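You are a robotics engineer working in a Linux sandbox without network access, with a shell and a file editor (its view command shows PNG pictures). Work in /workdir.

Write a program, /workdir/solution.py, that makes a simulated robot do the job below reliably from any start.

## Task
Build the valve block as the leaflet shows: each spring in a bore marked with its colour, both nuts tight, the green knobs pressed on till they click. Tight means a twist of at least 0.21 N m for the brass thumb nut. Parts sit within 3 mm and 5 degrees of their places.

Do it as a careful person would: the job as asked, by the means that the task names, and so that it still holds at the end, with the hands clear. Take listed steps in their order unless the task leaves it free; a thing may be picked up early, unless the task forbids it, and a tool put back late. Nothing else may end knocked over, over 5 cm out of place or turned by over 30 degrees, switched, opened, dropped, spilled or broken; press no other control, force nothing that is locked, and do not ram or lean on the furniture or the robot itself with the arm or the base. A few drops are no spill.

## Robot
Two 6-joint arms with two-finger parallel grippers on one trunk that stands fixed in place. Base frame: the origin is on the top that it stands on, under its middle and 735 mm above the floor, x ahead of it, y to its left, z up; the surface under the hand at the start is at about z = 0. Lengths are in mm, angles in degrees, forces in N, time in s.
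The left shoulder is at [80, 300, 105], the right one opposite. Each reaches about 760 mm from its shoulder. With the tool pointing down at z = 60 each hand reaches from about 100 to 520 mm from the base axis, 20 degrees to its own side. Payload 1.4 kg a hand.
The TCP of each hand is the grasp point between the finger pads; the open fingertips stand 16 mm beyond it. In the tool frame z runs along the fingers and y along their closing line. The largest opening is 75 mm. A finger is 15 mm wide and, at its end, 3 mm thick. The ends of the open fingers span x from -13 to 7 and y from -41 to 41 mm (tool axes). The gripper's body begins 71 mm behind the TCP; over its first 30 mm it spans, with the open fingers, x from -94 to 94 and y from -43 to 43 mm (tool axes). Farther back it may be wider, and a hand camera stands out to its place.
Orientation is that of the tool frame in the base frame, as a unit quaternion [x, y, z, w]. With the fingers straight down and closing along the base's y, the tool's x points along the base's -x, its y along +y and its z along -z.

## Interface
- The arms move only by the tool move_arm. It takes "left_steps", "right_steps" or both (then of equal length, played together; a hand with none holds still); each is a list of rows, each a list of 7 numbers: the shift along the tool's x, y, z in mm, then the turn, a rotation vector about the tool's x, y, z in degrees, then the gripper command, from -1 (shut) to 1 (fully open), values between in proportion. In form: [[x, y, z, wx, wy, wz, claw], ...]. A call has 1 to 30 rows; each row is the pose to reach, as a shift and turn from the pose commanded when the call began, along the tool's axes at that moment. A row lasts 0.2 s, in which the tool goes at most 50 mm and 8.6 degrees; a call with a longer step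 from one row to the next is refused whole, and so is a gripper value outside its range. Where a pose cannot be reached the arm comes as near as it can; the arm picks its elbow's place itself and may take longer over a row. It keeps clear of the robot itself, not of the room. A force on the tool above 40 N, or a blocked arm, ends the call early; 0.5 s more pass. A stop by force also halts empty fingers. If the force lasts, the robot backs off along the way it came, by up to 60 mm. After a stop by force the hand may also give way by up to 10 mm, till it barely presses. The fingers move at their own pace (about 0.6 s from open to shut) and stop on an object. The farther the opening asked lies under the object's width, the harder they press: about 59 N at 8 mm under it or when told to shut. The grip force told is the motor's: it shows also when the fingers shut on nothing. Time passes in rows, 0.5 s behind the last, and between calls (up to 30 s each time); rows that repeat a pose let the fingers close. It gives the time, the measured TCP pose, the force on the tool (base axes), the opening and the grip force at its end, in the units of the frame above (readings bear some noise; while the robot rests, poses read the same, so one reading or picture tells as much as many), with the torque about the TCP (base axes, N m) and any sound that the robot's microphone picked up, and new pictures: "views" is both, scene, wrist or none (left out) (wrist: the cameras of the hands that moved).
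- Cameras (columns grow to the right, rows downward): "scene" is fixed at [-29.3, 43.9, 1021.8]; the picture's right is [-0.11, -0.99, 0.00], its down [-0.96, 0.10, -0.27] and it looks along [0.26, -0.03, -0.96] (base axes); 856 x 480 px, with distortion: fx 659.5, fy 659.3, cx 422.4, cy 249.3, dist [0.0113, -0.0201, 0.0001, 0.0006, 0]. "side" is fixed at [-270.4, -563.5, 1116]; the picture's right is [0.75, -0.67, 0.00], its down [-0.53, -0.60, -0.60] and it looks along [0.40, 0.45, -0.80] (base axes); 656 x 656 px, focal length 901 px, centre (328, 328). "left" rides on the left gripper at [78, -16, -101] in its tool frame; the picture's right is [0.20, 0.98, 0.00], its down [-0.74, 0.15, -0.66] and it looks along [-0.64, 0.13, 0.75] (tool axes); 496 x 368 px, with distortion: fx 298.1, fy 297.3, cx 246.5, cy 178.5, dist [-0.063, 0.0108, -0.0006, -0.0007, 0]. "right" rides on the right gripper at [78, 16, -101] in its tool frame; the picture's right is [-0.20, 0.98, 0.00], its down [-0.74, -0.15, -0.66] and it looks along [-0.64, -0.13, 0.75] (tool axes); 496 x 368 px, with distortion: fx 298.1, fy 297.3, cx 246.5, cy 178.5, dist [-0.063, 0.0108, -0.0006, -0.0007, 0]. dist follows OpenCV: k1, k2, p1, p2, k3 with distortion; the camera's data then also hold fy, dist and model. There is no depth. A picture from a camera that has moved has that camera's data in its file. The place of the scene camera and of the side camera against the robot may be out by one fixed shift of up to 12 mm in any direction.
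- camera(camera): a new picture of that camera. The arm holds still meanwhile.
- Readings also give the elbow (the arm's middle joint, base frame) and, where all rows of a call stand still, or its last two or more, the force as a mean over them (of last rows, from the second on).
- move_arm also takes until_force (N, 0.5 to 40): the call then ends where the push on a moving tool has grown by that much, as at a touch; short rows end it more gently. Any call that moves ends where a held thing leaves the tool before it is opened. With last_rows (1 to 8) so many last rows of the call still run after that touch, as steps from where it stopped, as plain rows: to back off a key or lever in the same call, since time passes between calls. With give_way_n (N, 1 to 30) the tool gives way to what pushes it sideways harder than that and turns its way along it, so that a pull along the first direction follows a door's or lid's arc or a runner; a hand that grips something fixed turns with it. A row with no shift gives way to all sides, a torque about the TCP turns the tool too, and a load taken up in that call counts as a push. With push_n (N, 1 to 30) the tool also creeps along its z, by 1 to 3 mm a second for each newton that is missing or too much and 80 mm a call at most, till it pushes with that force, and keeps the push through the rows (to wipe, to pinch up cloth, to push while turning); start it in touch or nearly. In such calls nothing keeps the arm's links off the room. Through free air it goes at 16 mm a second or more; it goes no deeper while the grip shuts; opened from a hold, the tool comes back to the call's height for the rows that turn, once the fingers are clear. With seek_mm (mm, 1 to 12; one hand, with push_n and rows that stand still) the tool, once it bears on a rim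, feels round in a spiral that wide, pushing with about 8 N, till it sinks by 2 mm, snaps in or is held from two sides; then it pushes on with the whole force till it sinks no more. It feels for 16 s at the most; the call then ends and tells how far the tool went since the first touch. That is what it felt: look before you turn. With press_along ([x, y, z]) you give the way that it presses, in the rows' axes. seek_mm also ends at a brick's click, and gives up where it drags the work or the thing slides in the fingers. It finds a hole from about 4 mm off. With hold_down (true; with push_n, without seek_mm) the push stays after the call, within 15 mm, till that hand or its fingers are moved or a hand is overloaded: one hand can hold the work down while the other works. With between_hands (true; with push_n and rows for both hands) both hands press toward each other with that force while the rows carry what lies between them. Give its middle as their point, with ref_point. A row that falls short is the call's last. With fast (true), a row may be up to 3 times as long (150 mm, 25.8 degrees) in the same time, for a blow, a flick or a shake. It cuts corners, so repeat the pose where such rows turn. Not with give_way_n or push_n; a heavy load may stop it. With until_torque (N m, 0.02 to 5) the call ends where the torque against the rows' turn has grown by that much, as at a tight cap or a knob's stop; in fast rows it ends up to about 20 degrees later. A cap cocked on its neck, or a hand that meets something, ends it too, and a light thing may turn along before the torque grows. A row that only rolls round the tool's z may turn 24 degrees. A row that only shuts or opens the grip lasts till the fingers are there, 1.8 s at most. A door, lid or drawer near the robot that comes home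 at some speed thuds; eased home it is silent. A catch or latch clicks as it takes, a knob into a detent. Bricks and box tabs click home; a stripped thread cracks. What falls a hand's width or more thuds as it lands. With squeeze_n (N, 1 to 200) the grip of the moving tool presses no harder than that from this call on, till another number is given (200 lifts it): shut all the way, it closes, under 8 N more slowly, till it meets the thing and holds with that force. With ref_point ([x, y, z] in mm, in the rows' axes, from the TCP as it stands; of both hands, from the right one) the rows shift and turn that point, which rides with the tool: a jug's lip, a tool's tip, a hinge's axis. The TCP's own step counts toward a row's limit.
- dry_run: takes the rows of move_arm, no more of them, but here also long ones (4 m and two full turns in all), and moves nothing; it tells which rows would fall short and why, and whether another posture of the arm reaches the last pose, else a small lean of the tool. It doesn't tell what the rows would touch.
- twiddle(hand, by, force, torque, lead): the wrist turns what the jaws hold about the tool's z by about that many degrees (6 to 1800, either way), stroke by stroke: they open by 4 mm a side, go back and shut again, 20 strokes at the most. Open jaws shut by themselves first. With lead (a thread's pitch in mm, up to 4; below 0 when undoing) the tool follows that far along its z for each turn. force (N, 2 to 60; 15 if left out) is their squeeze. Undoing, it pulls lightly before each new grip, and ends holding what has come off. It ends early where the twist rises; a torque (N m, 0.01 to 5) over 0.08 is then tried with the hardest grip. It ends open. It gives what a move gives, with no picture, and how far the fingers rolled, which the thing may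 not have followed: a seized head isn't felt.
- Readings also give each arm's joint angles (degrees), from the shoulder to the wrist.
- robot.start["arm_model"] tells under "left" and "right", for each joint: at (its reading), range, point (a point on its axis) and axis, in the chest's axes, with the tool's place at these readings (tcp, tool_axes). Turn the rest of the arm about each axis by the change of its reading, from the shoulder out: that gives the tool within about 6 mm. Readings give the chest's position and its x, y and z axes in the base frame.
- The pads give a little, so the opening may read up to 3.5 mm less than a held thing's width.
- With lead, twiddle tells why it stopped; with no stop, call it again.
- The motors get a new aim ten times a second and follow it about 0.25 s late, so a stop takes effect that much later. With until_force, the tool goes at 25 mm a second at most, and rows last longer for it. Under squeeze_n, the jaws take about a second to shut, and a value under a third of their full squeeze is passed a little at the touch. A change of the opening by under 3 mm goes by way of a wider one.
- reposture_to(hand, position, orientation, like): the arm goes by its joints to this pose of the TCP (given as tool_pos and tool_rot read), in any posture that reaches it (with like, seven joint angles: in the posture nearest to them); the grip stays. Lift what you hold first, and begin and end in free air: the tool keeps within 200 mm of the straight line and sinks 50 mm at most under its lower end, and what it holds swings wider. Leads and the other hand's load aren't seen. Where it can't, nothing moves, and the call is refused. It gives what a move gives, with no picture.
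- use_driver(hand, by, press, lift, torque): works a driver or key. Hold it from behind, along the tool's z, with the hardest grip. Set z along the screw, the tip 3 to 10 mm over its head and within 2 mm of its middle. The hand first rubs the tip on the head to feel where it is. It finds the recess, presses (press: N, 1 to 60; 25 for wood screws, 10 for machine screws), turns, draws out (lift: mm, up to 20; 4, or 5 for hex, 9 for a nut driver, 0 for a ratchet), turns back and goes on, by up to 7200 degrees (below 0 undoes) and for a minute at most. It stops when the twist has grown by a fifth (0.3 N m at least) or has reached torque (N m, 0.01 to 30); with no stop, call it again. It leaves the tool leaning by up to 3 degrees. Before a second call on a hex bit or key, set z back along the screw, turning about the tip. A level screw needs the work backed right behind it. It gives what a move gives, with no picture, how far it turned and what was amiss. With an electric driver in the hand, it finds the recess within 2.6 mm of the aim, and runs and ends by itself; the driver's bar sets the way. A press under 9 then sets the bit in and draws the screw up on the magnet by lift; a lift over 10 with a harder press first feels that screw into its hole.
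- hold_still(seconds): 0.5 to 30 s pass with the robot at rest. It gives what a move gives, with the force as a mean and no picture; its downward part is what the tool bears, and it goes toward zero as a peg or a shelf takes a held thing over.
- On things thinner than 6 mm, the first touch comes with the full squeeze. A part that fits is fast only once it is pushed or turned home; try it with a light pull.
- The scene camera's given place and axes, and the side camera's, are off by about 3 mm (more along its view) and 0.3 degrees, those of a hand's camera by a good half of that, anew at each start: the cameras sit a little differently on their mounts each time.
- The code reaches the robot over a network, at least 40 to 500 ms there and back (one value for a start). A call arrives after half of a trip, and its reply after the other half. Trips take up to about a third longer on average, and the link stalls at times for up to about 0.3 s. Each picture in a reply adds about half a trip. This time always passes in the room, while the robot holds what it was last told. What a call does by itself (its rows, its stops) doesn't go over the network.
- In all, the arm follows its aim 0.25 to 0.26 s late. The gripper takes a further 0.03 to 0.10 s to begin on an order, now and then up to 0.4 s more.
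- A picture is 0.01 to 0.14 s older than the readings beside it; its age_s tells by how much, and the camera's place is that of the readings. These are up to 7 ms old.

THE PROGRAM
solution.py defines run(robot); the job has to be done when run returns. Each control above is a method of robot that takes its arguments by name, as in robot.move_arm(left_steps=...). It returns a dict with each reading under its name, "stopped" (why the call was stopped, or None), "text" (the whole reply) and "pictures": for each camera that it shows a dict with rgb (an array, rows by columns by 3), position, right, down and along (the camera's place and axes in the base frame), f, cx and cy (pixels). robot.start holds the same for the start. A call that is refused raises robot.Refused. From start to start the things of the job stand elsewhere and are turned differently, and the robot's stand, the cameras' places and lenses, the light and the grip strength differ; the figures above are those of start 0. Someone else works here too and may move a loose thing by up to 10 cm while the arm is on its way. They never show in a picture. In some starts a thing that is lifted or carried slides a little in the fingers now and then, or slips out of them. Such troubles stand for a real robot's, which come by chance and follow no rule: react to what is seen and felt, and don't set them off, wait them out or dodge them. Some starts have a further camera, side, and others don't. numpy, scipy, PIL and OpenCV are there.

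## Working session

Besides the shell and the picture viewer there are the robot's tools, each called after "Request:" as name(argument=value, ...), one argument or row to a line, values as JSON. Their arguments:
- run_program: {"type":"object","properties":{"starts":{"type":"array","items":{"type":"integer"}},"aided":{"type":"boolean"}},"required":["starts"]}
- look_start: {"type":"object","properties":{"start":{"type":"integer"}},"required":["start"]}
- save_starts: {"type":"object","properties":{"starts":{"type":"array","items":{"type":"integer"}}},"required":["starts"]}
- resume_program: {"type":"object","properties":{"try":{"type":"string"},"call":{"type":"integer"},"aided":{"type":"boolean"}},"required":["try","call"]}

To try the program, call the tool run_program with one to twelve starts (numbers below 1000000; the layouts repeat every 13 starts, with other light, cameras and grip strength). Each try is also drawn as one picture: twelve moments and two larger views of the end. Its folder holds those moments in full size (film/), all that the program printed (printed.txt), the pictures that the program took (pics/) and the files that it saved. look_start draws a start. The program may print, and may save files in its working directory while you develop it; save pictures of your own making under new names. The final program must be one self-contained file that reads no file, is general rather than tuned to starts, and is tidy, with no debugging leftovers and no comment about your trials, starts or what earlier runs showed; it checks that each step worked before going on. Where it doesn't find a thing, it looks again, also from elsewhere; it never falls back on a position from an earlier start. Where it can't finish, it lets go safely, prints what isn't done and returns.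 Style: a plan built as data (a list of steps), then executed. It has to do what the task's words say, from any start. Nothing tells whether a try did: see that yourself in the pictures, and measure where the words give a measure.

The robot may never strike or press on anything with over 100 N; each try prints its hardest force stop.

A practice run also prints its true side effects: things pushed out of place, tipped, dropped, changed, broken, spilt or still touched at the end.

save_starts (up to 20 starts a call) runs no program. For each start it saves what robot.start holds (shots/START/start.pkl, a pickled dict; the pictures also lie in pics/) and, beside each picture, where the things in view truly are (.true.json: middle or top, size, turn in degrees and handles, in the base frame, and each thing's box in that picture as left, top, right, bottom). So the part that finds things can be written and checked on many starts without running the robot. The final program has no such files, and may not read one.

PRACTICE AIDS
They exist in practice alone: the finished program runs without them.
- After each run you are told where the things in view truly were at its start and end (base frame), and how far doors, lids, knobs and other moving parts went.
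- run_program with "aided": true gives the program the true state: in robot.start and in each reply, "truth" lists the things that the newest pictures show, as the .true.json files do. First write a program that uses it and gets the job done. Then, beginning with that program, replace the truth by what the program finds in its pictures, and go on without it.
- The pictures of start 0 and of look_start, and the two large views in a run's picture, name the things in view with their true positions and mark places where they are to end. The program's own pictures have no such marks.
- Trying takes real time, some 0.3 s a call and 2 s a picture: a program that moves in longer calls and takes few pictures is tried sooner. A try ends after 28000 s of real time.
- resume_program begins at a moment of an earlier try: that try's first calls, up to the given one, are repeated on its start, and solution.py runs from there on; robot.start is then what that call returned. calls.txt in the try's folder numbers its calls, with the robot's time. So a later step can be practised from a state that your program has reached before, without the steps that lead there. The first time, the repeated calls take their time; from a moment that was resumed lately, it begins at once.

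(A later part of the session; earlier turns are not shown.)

```bash
cd /workdir; cat src/m_job.py; cat src/l_handle.py
```

```text
# ---------------------------------------------------------------- the job

Step = collections.namedtuple("Step", "action kind x")
ATTEMPTS = 8


def make_plan(colours):
    """The leaflet's order; x is the place along the body."""
    return ([Step("put in", "liner", x) for x in BORES]
            + [Step("put in", colour + " spring", x) for x, colour in zip(BORES, colours)]
            + [Step("put in", "spool", x) for x in BORES]
            + [Step("lay on", "gasket", 0.0), Step("lay on", "cover", 0.0)]
            + [Step("screw on", "nut", x) for x in STUDS]
            + [Step("press on", "knob", x) for x in BORES])


class Job:
    """Carries the plan out, and tries a step again, after a new look at the bench, where it didn't work."""

    def __init__(self, robot):
        self.robot = robot
        self.bench = Bench({hand: Arm(robot, hand) for hand in HANDS})
        self.scout = Scout(self.bench)
        self.handler = Handler(self.scout)
        self.planner = self.handler.planner
        self.actions = {"put in": self.assemble, "lay on": self.assemble, "press on": self.assemble, "screw on": self.screw_on}
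        self.to_do = []

    def execute(self, plan):
        self.to_do = list(plan)
        while self.to_do:
            self.attempt(self.to_do[0])
            self.to_do.pop(0)
            save_state(self)  #dev

    def attempt(self, step):
        look_again = False
        for attempt in range(ATTEMPTS):
            try:
                if attempt:
                    self.free_hands(step.x)
                if look_again:
                    self.scout.survey_again(7.0 * (attempt % 3))
                    report(self)  #dev
                    self.check_seat(KINDS[step.kind], step.x)
                print(step, "call", self.robot.n, "t", self.bench.arms["left"].reply["time"], self.bench.arms["right"].reply["time"])  #dev
                return self.actions[step.action](KINDS[step.kind], step.x)
            except (Trouble, self.robot.Refused) as trouble:
                print("%s the %s: %s" % (step.action, step.kind, trouble))
                look_again = not isinstance(trouble, Hitch)
                note("TROUBLE call %d %s %s: %s" % (self.robot.n, step.kind, step.x, trouble))  #dev
        raise Trouble("could not %s the %s" % (step.action, step.kind))

    def check_seat(self, kind, x):
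        """Takes a missing part for fitted if it shows in its seat."""
        if self.scout.misses(kind) and not self.bench.fitted(kind.name, x):
            part = Part(kind, None)
            part.fit(self.bench.body, x, kind.home)
            self.bench.parts += [part] * self.handler.is_seated(part)

    def assemble(self, kind, x):
        view = None
        if not self.bench.fitted(kind.name, x):
            view = self.handler.fit_in(self.fetch(kind, x), x)
        self.confirm(self.bench.fitted(kind.name, x)[0], view)

    def screw_on(self, kind, x):
        self.assemble(kind, x)
        nut = self.bench.fitted(kind.name, x)[0]
        if self.measure(nut, self.handler.tighten(nut)) > 2.5:
            raise Trouble("the nut binds before it is down")

    def fetch(self, kind, x):
        """Picks up the handiest part of a kind; gives the arm that holds it."""
        needed = sum(step.kind == kind.name for step in self.to_do)
        parts = sorted(self.bench.loose(kind.name), key=lambda part: -part.score)[:needed]
        if not parts:
            raise Trouble("no %s is to be seen" % kind.name)
        if not kind.steps:
            self.uncover(parts[0])
        part = max(parts, key=lambda part: (part.moved, (self.planner.direct(part, x).merit + 0.05) * part.score ** 2))
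        for least_merit in (0.05, 0.02, 0.0, 0.0, 0.0):
            if part.moved:
                self.scout.examine(part)
            pick = self.planner.direct(part, x)
            if pick.merit > least_merit:
                self.handler.pick_up(part, pick)
                pick.arm.heard = ""
                return pick.arm
            self.move_aside(part, x)
        raise Trouble("no hand can bring the %s to its place" % kind.name)

    def uncover(self, plate):
        """Looks closely at a plate, and takes the other plate off it if that lies on top."""
        self.scout.examine(plate)
        for other in self.bench.loose("cover"):
            if other is not plate and distances(other.skin(), plate.solids()).min() < 15:
                self.scout.examine(other)
                if other.lies_on(plate):
                    self.move_aside(other, 0.0)
                    self.scout.examine(other)
                    self.scout.examine(plate)

    def move_aside(self, part, x):
        """Brings a part nearer to being handy: into the open, or upright, or from its head onto its side."""
        relay = self.planner.relay(part, x)
        if relay is None:
            return self.handler.drag(part)
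        pick, place = relay
        note("relay %s %s %s -> %s %s call %d" % (part.kind.name, part.middle, part.pose[:3, 2], place[:3, 3], place[:3, 2], self.robot.n))  #dev
        self.handler.pick_up(part, pick)
        self.handler.set_down(pick.arm, place)

    def measure(self, part, view):
        """How far a fitted part stands proud of its seat, by that picture or else by new ones."""
        if part.kind.name.endswith("spring"):
            view = view or self.scout.close_looks(self.bench.body.pose[:3, 3])[0]
            return 38.0 if self.handler.spring_shows(part, view, LINER_TOP + 2, 4.5) > 0.4 else 0.0
        height = view and self.handler.height_of(part, [view])
        if height is None or height > 2.5:
            height = self.handler.height_of(part, self.scout.close_looks(apply(part.pose, (0, 0, part.kind.height))))
        if height is None:
            part.seat = None
            raise Trouble("the %s is not in its place" % part.kind.name)
        return height

    def confirm(self, part, view):
        height = self.measure(part, view)
        if height > 2.5 and part.kind.name != "nut":
            note("press %s %.1f" % (part.kind.name, height))  #dev
            if self.measure(part, self.handler.press(part, height)) > 2.5:
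                raise Trouble("the %s does not go all the way down" % part.kind.name)

    def free_hands(self, x=None):
        """Sets down what a hand still holds."""
        for arm in self.bench.arms.values():
            if arm.held:
                place = self.planner.free_place(arm, arm.held, arm.grip, x)
                place = self.planner.free_place(arm, arm.held, arm.grip) if place is None else place
                if place is None:
                    raise Trouble("there is no place to set the %s down" % arm.held.kind.name)
                self.handler.set_down(arm, place)
            elif arm.opening < arm.width - 3:
                arm.open(arm.width + 8)

    def stand_clear(self):
        for act in [self.free_hands] + [functools.partial(self.scout.park, arm) for arm in self.bench.arms.values()]:
            try:
                act()
            except (Trouble, self.robot.Refused) as trouble:
                print("While standing clear:", trouble)


def run(robot):
    robot = Logged(robot)  #dev
    job = Job(robot)
    try:
        job.scout.survey()
        report(job)  #dev
        job.to_do = make_plan(job.bench.body.colours); save_state(job)  #dev
        job.execute(make_plan(job.bench.body.colours))
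        print("The valve block is built.")
    except (Trouble, robot.Refused) as trouble:
        left = ", ".join("%s the %s" % (step.action, step.kind) for step in job.to_do) or "the whole job"
        print("Stopped: %s. Not done: %s." % (trouble, left))
    job.stand_clear()
    summary(job)  #dev
# ---------------------------------------------------------------- picking, fitting and checking

PECKS = [(0, 0, 0), (0, 0, 0), (1.2, 0, 0), (-1.2, 0, 0), (0, 1.0, 0.006), (0, -1.0, -0.006), (0, 0, 0.01), (0, 0, -0.01),
         (2.3, 0, 0), (-2.3, 0, 0), (1.2, 1.2, -0.006), (-1.2, -1.2, 0.006), (1.2, -1.2, 0), (-1.2, 1.2, 0), (3.4, 0, 0), (-3.4, 0, 0)]
SLIDES = [(0, 0, 0), (0, 4, 0), (0, 8, 0), (4, 2, 0), (-4, 2, 0), (0, 2, 0.12), (0, 2, -0.12)]
CLICK_PUSHES = (2.0, 4.0, 6.0, 9.0, 13.0, 18.0)
DRAG_PUSH = 3.5
TIGHT, NUT_DOWN = 0.42, 14.0


class Handler:
    """Does the handwork, each move checked by the hand's camera and by how far the soft arm got."""

    def __init__(self, scout):
        self.scout, self.bench, self.planner = scout, scout.bench, Planner(scout.bench)

    # ------------------------------------------------------------ seeing

    def sight(self, part, view):
        """The pose of a part that is close to where it was, or None."""
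        kind, at, outline = part.kind, part.pose[:2, 3], part.kind.outline if part.upright else part.kind.all_round
        if kind.steps and part.upright:
            hits = search([view], Grid(at - 40, at + 40, 1.0), part.pose[2, 3] + kind.height, kind.look, kind.radius)
            starts = [part.pose] + [frame(part.pose[:3, :3], (x, y, part.pose[2, 3])) for _, x, y in hits if norm((x, y) - at) < 12]
            spread = (5, 5, 0.6, 0.005, 0.005, 0.001)
        elif kind.steps:
            starts, spread = [part.pose], (3, 3, 0.4, 0.002, 0.002, 0.03)
        else:
            starts = [part.pose @ shift(x, y) for x in (0, -5, 5) for y in (0, -5, 5)]
            spread = (6, 6, 1, 0.01, 0.01, 0.05)
        fit = max((fit_outline(view, outline, start, spread, (7, 4, 2.5, 2)) for start in starts), key=lambda f: f.count)
        print("  sight", kind.name, round(fit.share, 2), fit.count, gap(part.pose, fit.pose)[:3], np.degrees(gap(part.pose, fit.pose)[3:]))  #dev
        return fit.pose if fit.share > 0.45 and fit.count >= 18 else None

    def find_again(self, part):
        """Finds a part that doesn't show where it was meant to be gripped; gives its pose, turned as before."""
        before = Part(part.kind, part.pose)
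        self.scout.examine(part)
        if part.upright != before.upright or abs(part.pose[:3, 2] @ before.pose[:3, 2]) < 0.99:
            raise Hitch("the %s lies otherwise than it seemed" % part.kind.name)
        return shift(*part.middle - before.middle) @ before.pose if part.kind.steps else part.pose

    def check_grip(self, arm, view, loose=1.0):
        """Corrects where the held part lies in the fingers, also if it has slid or swung in them."""
        kind, tool = arm.held.kind, arm.pose
        view = view.masked(gripper_mask(view, arm.mount, arm.width, 0, 0.0 if kind.steps else -45.0))
        outline, R = kind.whole if arm.held.upright else kind.all_round, np.kron(np.eye(2), tool[:3, :3])

        def fit(grip, spread):
            return fit_outline(view, outline, tool @ grip, R * np.square(spread) @ R.T, (6, 4, 2.5, 2))

        best = fit(arm.grip, np.multiply((1.0, 0.25, 0.6, 0.003, 0.008, 0.002), loose))
        slid = max((fit(shift(x, 0, z) @ frame(rot_y(swing)) @ arm.grip, (3, 0.3 * loose, 3, 0.003 * loose, 0.06, 0.002 * loose))
                    for x, z, swing in SLIDES), key=lambda f: f.count)
        d, e = gap(arm.grip, inv(tool) @ best.pose), gap(arm.grip, inv(tool) @ slid.pose)  #dev
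        print("  grip", round(best.share, 2), best.count, d[:3], np.degrees(d[3:]), "w", arm.width, "| slid", round(slid.share, 2), slid.count, e[:3], round(np.degrees(e[4]), 1))  #dev
        if slid.count > 1.25 * best.count + 4:
            best = slid
        if best.share > 0.4:
            arm.grip = inv(tool) @ best.pose

    def body_in(self, views, skip=None):
        """The body's pose as these pictures have it."""
        body = self.bench.body
        fit = fit_outline(views, lambda eye: self.bench.assembly(eye, skip), body.pose, (1.2, 1.2, 0.8, 0.004, 0.004, 0.005), (5, 3.5, 2.5, 2))
        d = gap(body.pose, fit.pose)  #dev
        print("  body", round(fit.share, 2), fit.count, d[:3], np.degrees(d[3:]))  #dev
        return fit.pose if fit.count > 30 and fit.share > 0.45 else body.pose

    def height_of(self, part, views, share=0.4):
        """How far above its seat a part shows, or None if it doesn't show there."""
        kind, seat = part.kind, self.body_in(views, part) @ part.seat
        fit = max((fit_outline(views, kind.crown, seat @ shift(z=z), (0.4, 0.4, 3, 0.004, 0.004, 0.003), (4, 2.5, 2))
                   for z in np.arange(0, kind.mouth - kind.home + 1, 3)), key=lambda f: f.count - 0.1 * abs(f.pose[2, 3] - seat[2, 3]))
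        print("  height", kind.name, round(fit.share, 2), fit.count, (inv(seat) @ fit.pose)[:3, 3])  #dev
        return (inv(seat) @ fit.pose)[2, 3] if fit.share > share and fit.count >= 12 else None

    def spring_shows(self, spring, view, height, radius):
        """The share of a disc over its seat, at that height above the body's top, that has a spring's colour."""
        disc = self.body_in(view) @ shift(spring.seat[0, 3], 0, height)
        uv = view.project(apply(disc, np.vstack([ring(12) * radius * share for share in (1 / 3, 2 / 3, 1)])))
        print("  spring shows", height, np.sort(sample(view.channel(spring.kind.tint[0]), uv))[::4])  #dev
        return float((sample(view.channel(spring.kind.tint[0]), uv) > 0.15).mean())

    def is_seated(self, part):
        """Whether a part that is missing has fallen into its seat."""
        top = apply(part.pose, (0, 0, part.kind.height))
        if part.kind.name.endswith("spring"):
            return self.spring_shows(part, self.scout.close_looks(top + 26 * UP, 1, (-28, -22))[0], -24.0, 6.0) > 0.15
        return self.height_of(part, self.scout.close_looks(top, 3), 0.58) is not None

    def foot(self, arm, seat):
        """Where the held part's foot is from a seat."""
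        return (inv(seat) @ arm.pose @ arm.grip)[:3, 3]

    # ------------------------------------------------------------ picking and setting down

    def pick_up(self, part, pick):
        arm, grip, kind = pick.arm, pick.grip, part.kind
        rise = shift(z=rise_over(part))

        def hover():
            arm.opening = pick.gape
            return self.scout.go(arm, arm.solve(rise @ part.pose @ inv(grip)), look=True)

        print("  pick", kind.name, arm.hand, "merit %.2f score %.2f" % (pick.merit, part.score), part.pose[:3, 3], "tilt %.0f yaw %.0f gape %.0f" % (np.degrees(tilt_of(grip)), np.degrees(yaw_of(pick.pose)), pick.gape), "call", arm.robot.n)  #dev
        part.pose = pick.pose
        pose = self.sight(part, hover())
        if pose is None:
            part.pose = pose = self.find_again(part)
            hover()
        part.pose = pose
        if norm((pose - pick.pose)[:2, 3]) > 4 and not self.planner.stances(arm, part, grip, [pose], (1.5, rise[2, 3]), pick.gape)[0]:
            raise Hitch("there is no room to grip the %s" % kind.name)
        tool = pose @ inv(grip)
        arm.reach(rise @ tool, tool)
        arm.centre(tool, PINCH, within=1.0)
        part.moved = True
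        arm.grasp(kind.squeeze)
        print("  width", arm.width, arm.reply[arm.hand + "_grasp_force"], gap(arm.pose, tool)[:3])  #dev
        if abs(arm.width - width_in(kind, grip) + 1) > 3.5:
            arm.open(pick.gape)
            raise Trouble("the fingers missed the %s" % kind.name)
        actual, part.score = inv(arm.pose) @ pose, 1.0
        arm.held, arm.grip = part, frame(rot_y(gap(grip, actual)[4]) @ grip[:3, :3], (actual[0, 3], grip[1, 3], actual[2, 3]))
        self.check_grip(arm, arm.rise(25, look=True), 1.0 if kind.steps else 1 + 20 * abs(roll_of(grip)))

    def let_go(self, arm, wider=8.0):
        arm.held.pose = arm.pose @ arm.grip
        arm.held = arm.grip = None
        arm.opening = min(arm.width + wider, FULL_OPENING)
        arm.follow([arm.q], rest=True)

    def set_down(self, arm, place):
        part = arm.held
        self.check_grip(arm, self.scout.go(arm, arm.solve(shift(z=20) @ place @ inv(arm.grip)), look=True))
        arm.reach(shift(z=6) @ place @ inv(arm.grip))
        arm.follow(arm.line(shift(z=-2) @ place @ inv(arm.grip), 2.5))
        self.let_go(arm, 12.0)
        part.pose = part.resting()
        arm.rise(rise_over(part))

    def drag(self, part):
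        """Slides a part that no grip can get at into the open, under a light push of the shut fingertips."""
        self.scout.examine(part)
        way = self.planner.slide(part)
        arm, tool = (None, None) if way is None else self.planner.touch(part, way)
        if arm is None:
            raise Trouble("no hand can get at the %s" % part.kind.name)
        note("drag %s %s by %s %s tool z %s call %d" % (part.kind.name, part.pose[:3, 3], way, arm.hand, tool[:3, 2], arm.robot.n))  #dev
        over, arm.opening = shift(*way / 5 + 14 * UP), 0.0
        view = self.scout.go(arm, arm.solve(over @ tool), look=True)
        pose = self.sight(part, view)
        tool = tool if pose is None else shift(*(pose - part.pose)[:2, 3]) @ tool
        arm.reach(shift(z=4) @ tool, step=4.0)
        arm.follow(arm.line(tool, 2.0), push=DRAG_PUSH)
        print("  touch", gap(tool, arm.pose)[:3], arm.reply[arm.hand + "_ft_force"])  #dev
        arm.follow(arm.line(shift(*way) @ tool, 3.0), push=DRAG_PUSH)
        print("  dragged", gap(tool, arm.pose)[:3], arm.reply[arm.hand + "_ft_force"])  #dev
        part.pose, part.moved = shift(*gap(tool, arm.pose)[:2]) @ (part.pose if pose is None else pose), True
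        arm.rise(25)
        self.scout.examine(part, 60.0)

    # ------------------------------------------------------------ fitting

    def fit_in(self, arm, x):
        """Brings the held part over its seat, feels it in, lets go, and gives the picture from above."""
        part, kind = arm.held, arm.held.kind
        merit, seat = self.planner.best_seat(arm, part, arm.grip, x)
        if not merit:
            raise Trouble("the %s cannot be fitted as it is held" % kind.name)
        aside = shift(y=0.0 if kind.steps else self.side_step(arm, seat))
        over = self.bench.body.pose @ seat @ aside @ shift(z=kind.mouth + 14) @ inv(arm.grip)
        view = self.scout.go(arm, arm.solve(over), look=True)
        self.check_grip(arm, view)
        seen = self.body_in(view) @ seat
        if not kind.steps:
            arm.reach(seen @ shift(z=kind.mouth + 12) @ inv(arm.grip), step=12.0)
        for k, (dx, dy, turn) in enumerate(PECKS):
            peck = frame(rot_z(0.0 if kind.steps else turn), (dx, dy, kind.mouth - 0.5))
            view = arm.reach(self.above(arm, seen @ peck)[0], step=5.0, look=k % 4 < 2)
            if view:
                self.check_grip(arm, view, 0.6)
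                seen = self.body_in(view) @ seat if kind.steps else seen
            if self.peck(arm, seen, peck):
                self.let_go(arm)
                part.fit(self.bench.body, x, kind.home)
                return arm.rise(30, look=True)
            height = self.foot(arm, seen)[2]
            if k == 0 and kind.steps and abs(height - kind.mouth) < 4:
                ray = arm.grip[:3, 3] - arm.mount[:3, 3]
                arm.grip = shift(*ray * 0.7 * (kind.mouth - 0.4 - height) / (arm.pose[2, :3] @ ray)) @ arm.grip
            arm.rise(max(kind.mouth + 3 - height, 2))
        raise Trouble("the %s would not go in" % kind.name)

    def peck(self, arm, seat, aim):
        """Lowers the held part at aim; tells whether it went all the way to where it is let go."""
        kind = arm.held.kind
        start, dip = self.above(arm, seat @ aim)
        arm.centre(start, arm.grip[:3, 3], 0.0 if kind.steps else 100.0)
        path = [arm.q + share * dip for share in (0.5, 1.0, 1.3)]
        print("  over miss", gap(arm.pose @ arm.grip, start @ arm.grip)[:3], round(np.degrees(gap(arm.pose, start)[5]), 2))  #dev
        for depth in kind.depths:
            aim = frame(aim[:3, :3], (*aim[:2, 3], depth))
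            way = arm.line(seat @ aim @ inv(arm.grip), 2.5 if path else 4.0, arm.pose_at(path[-1]) if path else None)
            arm.follow(way and path + way)
            foot = self.foot(arm, seat)
            print("  peck", aim[:3, 3], foot, arm.reply[arm.hand + "_ft_force"])  #dev
            if foot[2] > depth + 4:
                return False
            path, aim[:2, 3] = [], foot[:2]
        return kind.name != "knob" or self.click(arm, seat @ aim)

    def click(self, arm, seat):
        """Presses the held knob down, harder and harder, till it is heard to snap on."""
        for push in CLICK_PUSHES:
            if "snap" in arm.heard or "click" in arm.heard:
                break
            arm.follow([arm.solve(seat @ shift(z=self.foot(arm, seat)[2] - 0.5) @ inv(arm.grip), 0.0)] * 3, push=push)
            print("  push", push, self.foot(arm, seat), arm.reply[arm.hand + "_ft_force"], arm.heard)  #dev
        arm.follow([arm.q] * 2, push=2.0)
        return "snap" in arm.heard or "click" in arm.heard

    def above(self, arm, pose):
        """A pose of the tool from which the shoulder alone lowers the held part to pose, and that turn."""
        q = arm.solve(pose @ inv(arm.grip), 0.0)
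        if q is None:
            raise Trouble("the %s arm cannot reach its goal" % arm.hand)
        dip = np.eye(6)[1] * -3.5 / jacobian(arm.hand, q)[2, 1]
        return arm.pose_at(q - dip), dip

    def side_step(self, arm, seat):
        """How far to one side a plate is held so that the camera sees the body past it."""
        pose = self.bench.body.pose @ seat
        obstacles, balls = self.bench.obstacles(arm, alone=True), arm.balls()
        for step in np.array([55, -55, 45, -45, 70, -70]) * np.sign(apply(inv(arm.grip), arm.mount[:3, 3])[1]):
            q = arm.solve(pose @ shift(0, step, arm.held.kind.mouth + 14) @ inv(arm.grip))
            if q is not None and self.bench.room(arm, q, balls, obstacles) > 8:
                return float(step)
        return 0.0

    def press(self, part, height):
        """Pushes a part that stands so far proud of its seat down with the fingertips; gives the picture from above."""
        kind = part.kind
        width = kind.width - 8 if kind.width > 15 else 0.0
        poses, choices = turns_of(kind, part.pose), []
        for pitch, arm in itertools.product(PITCHES[:3], self.bench.usable_arms()):
            grip = grip_of(kind.height, pitch)
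            merits = self.planner.stances(arm, part, grip, poses, (height + 3, height + 30), width)
            choices.append((merits.max() * (1 - 3 * abs(pitch)), arm, poses[merits.argmax()] @ inv(grip)))
        merit, arm, tool = max(choices, key=lambda choice: choice[0])
        if not merit:
            raise Trouble("no hand can press the %s down" % kind.name)
        arm.opening = width
        self.scout.go(arm, arm.solve(shift(z=height + 20) @ tool))
        arm.follow(arm.line(shift(z=max(height - 4, 0)) @ tool, 3.0))
        arm.follow(arm.line(shift(z=max(height - 12, 0)) @ tool, 3.0), push=3.0)
        return arm.rise(40, look=True)

    # ------------------------------------------------------------ screwing

    def tighten(self, nut):
        """Runs a nut down its stud, stroke by stroke, till it bears the twist asked for; gives the picture from above."""
        arm, grip, yaws = self.planner.swing(nut)
        axis = self.bench.body.pose @ shift(nut.seat[0, 3], 0, NUT_HOLD)

        def held(yaw, rise=0.0):
            return axis @ frame(rot_z(yaw), (0, 0, rise)) @ inv(grip)

        def turn(headings, **options):
            path = [arm.solve(held(yaw), 0.0) for yaw in headings]
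            arm.follow(None if any(q is None for q in path) else path, **options)

        def bears():
            for k in range(1, 14):
                turn([yaws[0] - 0.026 * k])
                strain, reckoned = arm.twist()
                print("   twist", k, round(strain, 2), reckoned, arm.heard) if strain > 0.2 else None  #dev
                if min(strain, reckoned) > TIGHT or strain > 1.5 * TIGHT:
                    return True
                if k > 1 and strain < 0.2:
                    return False
            return False

        print("  swing", arm.hand, round(np.degrees(tilt_of(grip))), np.degrees(yaws[[0, -1]]), "call", arm.robot.n)  #dev
        arm.opening = NUT_GAPE
        view = self.scout.go(arm, arm.solve(held(yaws[0], 22)), look=True)
        axis = self.body_in(view) @ shift(nut.seat[0, 3], 0, NUT_HOLD)
        arm.reach(held(yaws[0], 22), held(yaws[0]))
        for stroke in range(6 + int(10 * 2 * math.pi / (yaws[0] - yaws[-1]))):
            arm.grasp(200.0)
            gripped = abs(arm.width - nut.kind.width + 1) < 3.5
            tight = gripped and bears()
            turned = 1
            while gripped and not tight and turned < len(yaws) and (turned == 1 or arm.twist()[0] < 0.22):
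                turn(yaws[turned:turned + 8], push=2.0, squeeze_n=25.0)
                turned += 8
            arm.follow([arm.q], rest=True)
            arm.open(NUT_GAPE)
            if not gripped:
                raise Trouble("the fingers missed the nut")
            if tight:
                print("  tight after turns %.1f" % (stroke * (yaws[0] - yaws[-1]) / 6.283))  #dev
                nut.fit(self.bench.body, nut.seat[0, 3], NUT_DOWN)
                return arm.rise(30, look=True)
            turn(yaws[:turned][::-1], rest=True)
        raise Trouble("the nut does not get tight")
```

```bash
cd /workdir; cat src/k_plan.py; cat src/i_bench.py
```

```text
# ---------------------------------------------------------------- choosing how to hold a part

PINCH = np.array([-0.5, 0.0, 12.0])
TIP_CORNERS = np.array([(6.0, 0.0, 16.0), (-7.0, 0.0, 16.0)])
PITCHES = np.radians([0, 8, -8, 16, 25, -16, -25, 35, 45])
SLANTS = np.radians(np.arange(-36, 51, 6))
YAWS = np.radians(np.arange(-180, 180, 10))
NUT_GAPE, NUT_HOLD = 37.0, 16.0

Pick = collections.namedtuple("Pick", "merit arm grip pose gape")
NO_PICK = Pick(0.0, None, None, None, None)


def grip_of(tips, pitch, along=0.0, roll=0.0):
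    """An upright part's pose in the tool frame, with the fingertips so far above its foot and the camera looking
    along its x."""
    R = rot_y(-pitch) @ DOWN
    height = tips + ((PINCH - TIP_CORNERS) @ R[2]).max() - 12 * abs(math.sin(roll))
    R = rot_x(roll) @ R
    return inv(frame(R, (along, 0, height) - R @ PINCH))


def roll_of(grip):
    return math.asin(grip[1, 2])


def grips_for(part, rolls=(0.0,)):
    """Ways to hold a part, each with how well it is liked; the best liked first."""
    kind = part.kind
    tips = max(kind.tips, 0.7 - part.pose[2, 3])
    spots = {"cover": [(along, up) for along in (0, 15, -15) for up in (0, 3)],
             "gasket": [(along, 0) for along in (0, 15, -15, 35, -35, 55, -55)]}.get(kind.name, [(0, 0)])
    grips = [((1 - 0.6 * abs(pitch)) * (1 - abs(along) / 120 - up / 10) * (1 - abs(roll)), grip_of(tips + up, pitch, along, roll))
             for pitch in PITCHES for along, up in spots for roll in rolls]
    return sorted(grips, key=lambda grip: -grip[0])


def grips_overturned(part, lower=0.0, up=0.0):
    """Ways to hold a round part that isn't upright, across it or by its ends, each liked as it lets the part be set
    down; the fingers are so much nearer to its foot, and so much higher, than they would like to be."""
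    kind, axis, grips = part.kind, part.pose[:3, 2], []
    yaws = YAWS[::2] if tilt_of(part.pose) < 0.15 else math.atan2(axis[1], axis[0]) + np.arange(4) * math.pi / 2
    for yaw, pitch in itertools.product(yaws, SLANTS):
        R, along = tool_down((0, 0, 0), yaw, pitch)[:3, :3], min(kind.tips + 5, kind.height - 6) - lower
        if abs(R[:, 1] @ axis) > 0.98:
            along = kind.height / 2
        elif abs(R[:, 1] @ axis) > 0.15:
            continue
        elif kind.two_way and R[:, 2] @ axis > 0:
            along = kind.height - along
        pinch = apply(part.pose, (0, 0, along))
        pinch[2] = max(pinch[2] - 10, part.skin()[:, 2].min() + 2) + up + ((PINCH - TIP_CORNERS) @ R[2]).max()
        grip = inv(frame(R, pinch - R @ PINCH)) @ part.pose
        grips += [(liking * (1 - 0.15 * abs(pitch)), grip) for liking, _ in attitudes(part, grip)[:1]]
    return grips


def attitudes(part, grip):
    """Poses about the origin in which a part so held can be let go on the bench, standing or else lying, each with how
    well it is liked; the best liked first."""
    kind, skin, balls = part.kind, part.balls()[:, :3], hand_balls("left", FULL_OPENING)
    turns, steady = [] if kind.steps else [(1.0, rot_x(-roll_of(grip)))], math.atan2(2 * kind.radius, kind.height)
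    for pitch in np.radians(np.arange(-60, 61, 2)) if kind.steps else ():
        R = rot_y(-pitch) @ DOWN @ grip[:3, :3]
        up = np.clip(abs(R[2, 2]) if kind.two_way else R[2, 2], -1, 1)
        for liking, lean, topple in ((1.0, math.acos(up), steady), (0.25, abs(math.asin(up)), math.pi / 2 - steady)):
            if lean < min(0.45 * topple, 0.3):
                turns.append((liking * (1 - lean / topple) * (1 - 0.3 * abs(pitch)), R))
    found = []
    for liking, R in sorted(turns, key=lambda turn: -turn[0]):
        pose = frame(R, (*(-R[:2, 2] * kind.height / 2), -(skin @ R[2]).min()))
        if (not kind.steps or clears_bench(pose @ inv(grip), balls)) and all(norm(gap(pose, other)[3:]) > 0.1 for _, other in found):
            found.append((liking, pose))
    return found[:3]


def turns_of(kind, pose):
    """The poses that look the same."""
    return [pose @ frame(rot_z(a)) for a in (YAWS if kind.steps else (0.0, math.pi))]


def width_in(kind, grip):
    """How wide a part is between the fingers."""
    return kind.height if abs(grip[1, 2]) > 0.7 else kind.width


def rise_over(part):
    """How far above its grip the hand waits and looks."""
    kind = part.kind
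    return max(kind.height - kind.tips + 14.0 if part.upright else 2 * kind.radius + 12.0, 24.0)


class Planner:
    """Weighs arms, grips and turns against the joints' limits and the room on the bench."""

    def __init__(self, bench):
        self.bench = bench

    def stances(self, arm, part, grip, poses, rises, width):
        """How good it is to hold a part at each of these poses, coming straight down: 0 where it can't be done."""
        obstacles = near_solids(self.bench.obstacles(arm, [part], alone=True), poses[0][:3, 3], 500)
        balls, merits = hand_balls(arm.hand, width), np.zeros(len(poses))
        for k, pose in enumerate(poses):
            postures = [arm.solve(shift(z=rise) @ pose @ inv(grip), 0.04) for rise in rises]
            if all(q is not None for q in postures):
                room = min(self.bench.room(arm, q, balls, obstacles) for q in postures)
                ease = min(joint_margin(q - arm.offset) for q in postures)
                plain = 1 - 0.04 * abs(postures[0][5]) - 0.06 * abs(postures[0][4])
                merits[k] = (room > 1.5) * min(room / 9, 1.0) * min(0.5 + ease / 0.3, 1.0) * plain
        return merits

    def best_pick(self, arm, part, grip):
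        poses, rise, best = turns_of(part.kind, part.pose) if part.upright else [part.pose], rise_over(part), NO_PICK
        for spare, liking in ((18.0, 1.0), (9.0, 0.5)):
            if best.merit < 0.5 * liking:
                gape = min(width_in(part.kind, grip) + spare, FULL_OPENING)
                merits = liking * self.stances(arm, part, grip, poses, (0, rise / 2, rise), gape)
                if merits.max() > best.merit:
                    best = Pick(merits.max(), arm, grip, poses[merits.argmax()], gape)
        return best

    def best_seat(self, arm, part, grip, x):
        """The merit of fitting a part so held at x, and its best turn there, in the body's frame."""
        kind, seats = part.kind, turns_of(part.kind, shift(x))
        merits = self.stances(arm, part, grip, [self.bench.body.pose @ seat for seat in seats],
                              np.linspace(kind.release + 6, kind.mouth + 14, 3), kind.width + 8)
        if kind.steps:
            merits *= 0.5 + 0.5 * np.abs(np.sin(YAWS))
        return merits.max(), seats[merits.argmax()]

    def direct(self, part, x):
        """The best way to pick a part up for fitting it at x without changing the grip."""
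        best = NO_PICK
        for (liking, grip), arm in itertools.product(grips_for(part) if part.upright else (), self.bench.usable_arms()):
            if liking > best.merit:
                pick = self.best_pick(arm, part, grip)
                if pick.merit * liking > best.merit:
                    merit = pick.merit * liking * self.best_seat(arm, part, grip, x)[0]
                    best = pick._replace(merit=merit) if merit > best.merit else best
        return best

    def picks(self, part, grips):
        """The ways to pick a part up with these grips, the best first."""
        picks = [(liking, self.best_pick(arm, part, grip)) for liking, grip in grips for arm in self.bench.usable_arms()]
        return sorted((pick._replace(merit=liking * pick.merit) for liking, pick in picks if pick.merit), key=lambda pick: -pick.merit)

    def handy(self, part, pose, x):
        """Whether a part let go at that pose can be fitted at x, or if it lies, be stood upright."""
        part = Part(part.kind, Part(part.kind, pose).resting())
        if part.upright:
            return self.direct(part, x).merit > 0.25
        return any(pick.merit > 0.35 for pick in self.picks(part, [grip for grip in grips_overturned(part) if grip[0] > 0.35]))

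    def free_place(self, arm, part, grip, x=None):
        """Where a part so held can be set down on bare wood; with x, so that it is handy for fitting there."""
        for (_, attitude), place in itertools.product(attitudes(part, grip), self.bench.free_places(part)):
            poses = [pose @ attitude for pose in turns_of(part.kind, place)]
            merits = self.stances(arm, part, grip, poses, (4, 20, 35), min(width_in(part.kind, grip) + 12, FULL_OPENING))
            if merits.max() > 0.4 and (x is None or self.handy(part, poses[merits.argmax()], x)):
                return poses[merits.argmax()]
        return None

    def relay(self, part, x):
        """How to pick a part up, and where to set it down, so that it is handy for fitting at x."""
        if part.upright:
            roll = 0.0 if part.kind.steps else math.asin(part.pose[2, 1])
            choices = [grips_for(part, (0.0,) if abs(roll) < 0.08 else (0.0, roll / 2, -roll / 2, roll, -roll))]
        else:
            choices = (grips_overturned(part, lower * part.kind.height, up) for lower, up in ((0, 0), (0.17, 0), (0, 2.5), (0.17, 2.5)))
        for grips in choices:
            for pick in self.picks(part, grips)[:4]:
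                place = self.free_place(pick.arm, part, pick.grip, x)
                if place is not None:
                    return pick, place
        return None

    def slide(self, part):
        """The shift that takes a part from a cramped place farthest into the open without its meeting anything."""
        arm, skin = self.bench.usable_arms()[0], part.skin()
        obstacles = self.bench.obstacles(arm, [part], alone=True)
        skin[:, 2] = np.maximum(skin[:, 2], 3.0)

        def room(way):
            return float(np.minimum(distances(skin + way, obstacles), self.bench.from_strangers(skin + way)).min())

        ways = [far * way for far in (30, 50) for way in ring(24)
                if all(room(step * way) > min(room(0.0), 5) - 1 for step in range(5, far + 10, 5))]
        return max(ways, key=lambda way: min(room(way) + 10, from_feet(part.middle + way) - 85), default=None)

    def touch(self, part, way):
        """The arm and the tool's pose with the most room to rest shut fingertips on a part and to take it that way."""
        best, top = (-3.0, None, None), part.middle * (1, 1, 0) + part.skin()[:, 2].max() * UP
        for arm in self.bench.usable_arms():
            obstacles, balls = near_solids(self.bench.obstacles(arm, [part], alone=True), top, 500), hand_balls(arm.hand, 0.0)
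            for pitch, roll, yaw in itertools.product(np.radians([0, -16, 16, -32, 32]), np.radians([0, 22, -22]), YAWS):
                R = tool_down(top, yaw, pitch)[:3, :3] @ rot_x(roll)
                corner = np.average(TIP_CORNERS, 0, np.exp(-TIP_CORNERS @ R[2]))
                tool = frame(R, top - R @ corner)
                postures = [arm.solve(shift(*by) @ tool, 0.04) for by in (-2 * UP, way, way / 5 + 14 * UP)]
                if all(q is not None for q in postures):
                    room = min(self.bench.room(arm, q, balls, obstacles) for q in postures)
                    merit = min(room, 14) - 3 * (abs(pitch) + abs(roll))
                    best = (merit, arm, tool) if merit > best[0] else best
        return best[1:]

    def swing(self, nut):
        """The arm and grip that turn a nut farthest in one stroke, and the headings of that stroke, clockwise."""
        best, axis = (0.0, None, None, None), self.bench.body.pose @ shift(nut.seat[0, 3], 0, NUT_HOLD)
        for pitch, arm in itertools.product(PITCHES[:5], self.bench.usable_arms()):
            grip = grip_of(nut.kind.tips, pitch)
            free = self.stances(arm, nut, grip, turns_of(nut.kind, axis), (-1, 22), NUT_GAPE) > 0
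            runs, count = ndimage.label(np.tile(free, 2))
            for run in (np.flatnonzero(runs == k + 1) for k in range(count)):
                if len(run) > 4 and len(run) * (1 - 1.5 * abs(pitch)) > best[0]:
                    ends = YAWS[0] + (YAWS[1] - YAWS[0]) * run[[-1, 0]] + (-0.04, 0.04)
                    best = (len(run) * (1 - 1.5 * abs(pitch)), arm, grip, np.linspace(*ends, int(1.4 * len(run))))
        if not best[0]:
            raise Trouble("no hand can turn the nut")
        return best[1:]
# ---------------------------------------------------------------- the bench, and ways across it

BENCH = ((-130.0, -900.0), (720.0, 900.0))
STRANGER_HEIGHT = 55.0
ARM_PLATES = [solid(shift(*arm_base(hand)[:2], 2), 37, 102, 2) for hand in HANDS]


def disc(radius, cell):
    return cv2.getStructuringElement(cv2.MORPH_ELLIPSE, (2 * int(round(radius / cell)) + 1,) * 2)


def from_feet(point):
    return min(norm((point - arm_base(hand))[:2]) for hand in HANDS)


def distance_field(height, cell, levels=66):
    """For each cell and level above a height map, the distance from it."""
    layers = []
    for level in range(levels):
        layers.append(cv2.distanceTransform(((level + 0.5) * cell > height).astype(np.uint8), cv2.DIST_L2, 0).clip(0, 1e3) ** 2)
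    field = [functools.reduce(np.minimum, (layers[low] + (level - low) ** 2 for low in range(level + 1))) for level in range(levels)]
    return (np.sqrt(np.dstack(field)) - 0.5) * np.float32(cell)


class Bench:
    """What is known to stand on the bench: the body, the parts, and a height map of everything else."""

    def __init__(self, arms):
        self.arms, self.body, self.parts = arms, None, []
        self.grid = Grid(*BENCH, 5.0)
        self.bare = self.cork = self.height = self.field = None

    def usable_arms(self):
        return [arm for arm in self.arms.values() if arm.calibrated]

    def other(self, arm):
        return next(other for other in self.arms.values() if other is not arm)

    def loose(self, name=None):
        return [part for part in self.parts if part.seat is None and name in (None, part.kind.name)]

    def fitted(self, name=None, x=None):
        return [part for part in self.parts if part.seat is not None and name in (None, part.kind.name) and x in (None, part.seat[0, 3])]

    def assembly(self, eye, skip=None):
        """The outline of the body and of what shows of the parts in it."""
        outline = body_outline(self.body.colours, bool(self.fitted("gasket")))
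        for part in self.fitted():
            name, x = part.kind.name, part.seat[0, 3]
            hidden = self.fitted("knob", x) if name == "spool" else self.fitted("cover") if name == "gasket" else False
            if part is not skip and not hidden and name in ("spool", "gasket", "cover", "knob"):
                outline.join(part.kind.crown(apply(inv(part.seat), eye)), part.seat)
        return outline

    def map_surfaces(self, views):
        """Marks the bench's bare wood, and the cork of the racks and rests on it."""
        wood = (mosaic(views, self.grid, 0.0, "wood")[0] > 0.7).astype(np.uint8)
        _, labels, stats, _ = cv2.connectedComponentsWithStats(cv2.erode(wood, np.ones((3, 3))), connectivity=4)
        self.bare = (cv2.dilate((labels == 1 + stats[1:, 4].argmax()).astype(np.uint8), np.ones((7, 7))) & wood) > 0
        cork, count = mosaic(views, self.grid, 16.0, "cork")
        cork = cv2.morphologyEx((cork > 0.5 * count + 0.01).astype(np.uint8), cv2.MORPH_CLOSE, disc(10, self.grid.cell))
        self.cork = (cork > 0) & ~self.bare & (cv2.dilate(self.bare.astype(np.uint8), disc(55, self.grid.cell)) > 0)

    def share_round(self, surface, x, y, radius):
        """The share of a circle that lies on that surface."""
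        return float(surface[self.grid.index((x, y, 0) + radius * ring(32))].mean())

    def chart(self):
        """Whatever is neither bare wood nor a known thing gets a height: racks are low, small strangers taller,
        and the large ones, leaflets among them, rise from their edge as steeply as a leaflet leans."""
        grid, cork = self.grid, self.cork.copy()
        known = self.from_footprints() < 13
        strange = ~self.bare & ~known & (cv2.dilate(cork.astype(np.uint8), disc(10, grid.cell)) == 0)
        strange = ndimage.binary_opening(strange, np.ones((2, 2))).astype(np.uint8)
        _, labels, stats, _ = cv2.connectedComponentsWithStats(strange)
        depth = (cv2.distanceTransform(strange, cv2.DIST_L2, 5) - 0.5) * grid.cell
        slope = np.minimum(1.9 * depth + 3, np.where(grid.x[:, None] > 380, 290, 110))
        height = np.where(stats[labels, 4] * grid.cell ** 2 > 200 ** 2, slope, STRANGER_HEIGHT) * strange
        for plate in self.loose("gasket") + self.loose("cover"):
            along, across, _ = np.abs(apply(inv(plate.pose), grid.points(plate.pose[2, 3]))).transpose(2, 0, 1)
            cork &= (along > HALF_LENGTH + 5) | (across > HALF_WIDTH + 5)
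            cork &= (along > 58) | (across > 52) | (plate.kind.name == "cover")
        rack = cv2.morphologyEx(cork.astype(np.uint8), cv2.MORPH_OPEN, disc(25, grid.cell))
        cork = cork * np.where(cv2.dilate(rack, disc(15, grid.cell)), RACK_HEIGHT, REST_HEIGHT)
        self.height = np.maximum(height, cork)
        self.field = distance_field(self.height, grid.cell)

    def from_footprints(self):
        """For each cell, how far it is from under the nearest known thing."""
        cells, nearest = self.grid.points(0.0).reshape(-1, 3), np.inf
        for s in MAST[:1] + ARM_PLATES + [s for thing in [self.body] + self.parts for s in thing.solids()]:
            level = solid(frame(rot_z(math.atan2(s[3], s[0])), s[9:12]), s[12], s[13], 50, s[15])
            nearest = np.minimum(nearest, distances(cells + s[11] * UP, [level, s]))
        return nearest.reshape(self.grid.shape)

    def free_places(self, part):
        """Level poses on bare wood with room all round a part, nearest to the body first."""
        free, skin = self.bare & (self.from_footprints() > 0), part.balls()[:, :3]
        room = cv2.distanceTransform(free.astype(np.uint8), cv2.DIST_L2, 5) * self.grid.cell
        spots = [spot for spot in self.grid.points(0.0)[::4, ::4][room[::4, ::4] > 40] if from_feet(spot) > 130]
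        spots.sort(key=lambda spot: norm(spot - self.body.pose[:3, 3]))
        places = [frame(rot_z(yaw), spot) for spot in spots for yaw in ((0.0,) if part.kind.steps else np.arange(6) * math.pi / 6)]
        return [place for place in places if room[self.grid.index(apply(place, skin))].min() > 20]

    def obstacles(self, arm, skip=(), alone=False):
        """Everything solid; with alone, of the other arm only its foot."""
        other = self.other(arm)
        things = [t for t in [self.body] + self.parts if t is not None and t not in skip and t is not arm.held]
        return np.array(MAST + ARM_PLATES + arm_solids(other.hand, other.q)[:1 if alone else None]
                        + [s for t in things for s in t.solids()])

    def from_strangers(self, points):
        if self.field is None:
            return points[:, 2] - 80.0
        cells = np.c_[points[:, :2] - self.grid.low, points[:, 2] - self.grid.cell / 2] / self.grid.cell
        above = np.maximum(points[:, 2] - self.field.shape[2] * self.grid.cell, 0)
        return ndimage.map_coordinates(self.field, cells.T, order=1, mode="nearest") + above

    def room(self, arm, q, balls, obstacles):
        """How far the arm at q, with these balls for its hand and load, stays from everything but the bare bench."""
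        F, links = arm.pose_at(q), link_balls(arm.hand, q)
        P = np.vstack([apply(F, balls[:, :3]), apply(arm.stand, links[:, :3])])
        radius = np.r_[balls[:, 3], links[:, 3]]
        if not clears_bench(F, balls) or (P[:, 2] - radius).min() < 0.4:
            return -1.0
        return float(min((np.minimum(distances(P, obstacles), self.from_strangers(P)) - radius).min(), self.own_room(arm, q, balls)))

    def own_room(self, arm, q, balls):
        """How far the hand stays from the robot, which goes by its readings, and from where it was stopped before."""
        read, other = q - arm.offset, self.other(arm)
        solids = own_solids(arm.hand, read) + foot_solids(other.hand, other.read)
        room = (distances(apply(forward(arm.hand, read), balls[:, :3]), solids) - balls[:, 3]).min()
        return min([room - 2] + [60 * norm(read - barred) - 4 for barred in arm.barred])

    def way(self, arm, goal, margin=18.0):
        """Joint angles along a free way to the posture goal, or None. It starts and ends straight up and down."""
        balls, obstacles = arm.balls(), self.obstacles(arm)

        def room(q):
            return min(self.room(arm, q, balls, obstacles), (apply(arm.pose_at(q), balls[:, :3])[:, 2] - balls[:, 3]).min() - 25)

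        def climb(q):
            rungs, F = [q], arm.pose_at(q)
            while room(rungs[-1]) < margin and len(rungs) < 7:
                higher = arm.lifted(F, 15.0 * len(rungs))
                if higher is None or room(higher) < room(rungs[-1]) - 3:
                    break
                rungs.append(higher)
            return rungs

        def free(a, b):
            return all(room(q) >= min(margin, *[end - 2 + 0.15 * norm(gap(arm.pose_at(q), F) * (1, 1, 1, 80, 80, 80)) for end, F in ends])
                       for q in arm.sweep(b, a, 0.5))

        def raised(q, by):
            tucked = np.r_[q[0], np.radians([-30, 20, 84]), q[4:]]
            q = q + by * np.radians([0, -10, -6, 0, 0, 0]) if by < 3 else tucked
            return np.clip(q, JOINT_LOW + arm.offset + 0.04, JOINT_HIGH + arm.offset - 0.04)

        up, down = climb(arm.q), climb(goal)
        a, b = up[-1], down[-1]
        ends = [(room(q), arm.pose_at(q)) for q in (a, b)]
        routes = [[]] + [vias for by in (0.3, 0.6, 1, 2) for vias in ([raised((a + b) / 2, by)], [raised(a, by), raised(b, by)])]
        routes.append([raised(a, 1), raised(a, 3), raised(b, 3), raised(b, 1)])
        chance = np.random.default_rng(0)
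        for k in range(200):
            pair = [raised(q + chance.normal(0, (0.25, 0.2, 0.2, 0.2, 0.3, 0.7)), chance.uniform(0, 3.5)) for q in (a, b)]
            routes.append([pair[:1], pair[1:], pair][k % 3])
        for vias in routes:
            stops = [a] + vias + [b]
            if all(room(q) > margin for q in vias) and all(map(free, stops, stops[1:])):
                return up[1:] + [q for p, r in zip(stops, stops[1:]) for q in arm.sweep(r, p)] + down[::-1]
        return None

    def viewpoints(self, arm, target, reach, pitches, margin=25.0, ahead=80.0):
        """Free postures from which the hand's camera sees target from that far, a little ahead of the fingers; each
        with how far its line of sight stays from other things."""
        balls, obstacles, found = arm.balls(), self.obstacles(arm), []
        others, eye = [s for s in obstacles if distances(target[None], [s])[0] > 3], arm.mount[:3, 3]
        for pitch, yaw in itertools.product(np.radians(pitches), np.radians(np.arange(0, 360, 15))):
            F = tool_down((0, 0, 0), yaw, pitch)
            F[:3, 3] = target - apply(F, eye + reach * unit(ahead * UP - eye))
            q = arm.solve(F, 0.05)
            if q is not None and self.room(arm, q, balls, obstacles) > margin:
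                sight = target + np.outer(np.arange(33, reach, 12), unit(apply(F, eye) - target))
                if distances(sight[1:], obstacles).min() > 3:
                    found.append((q, float(distances(sight, others).min())))
        return found
```

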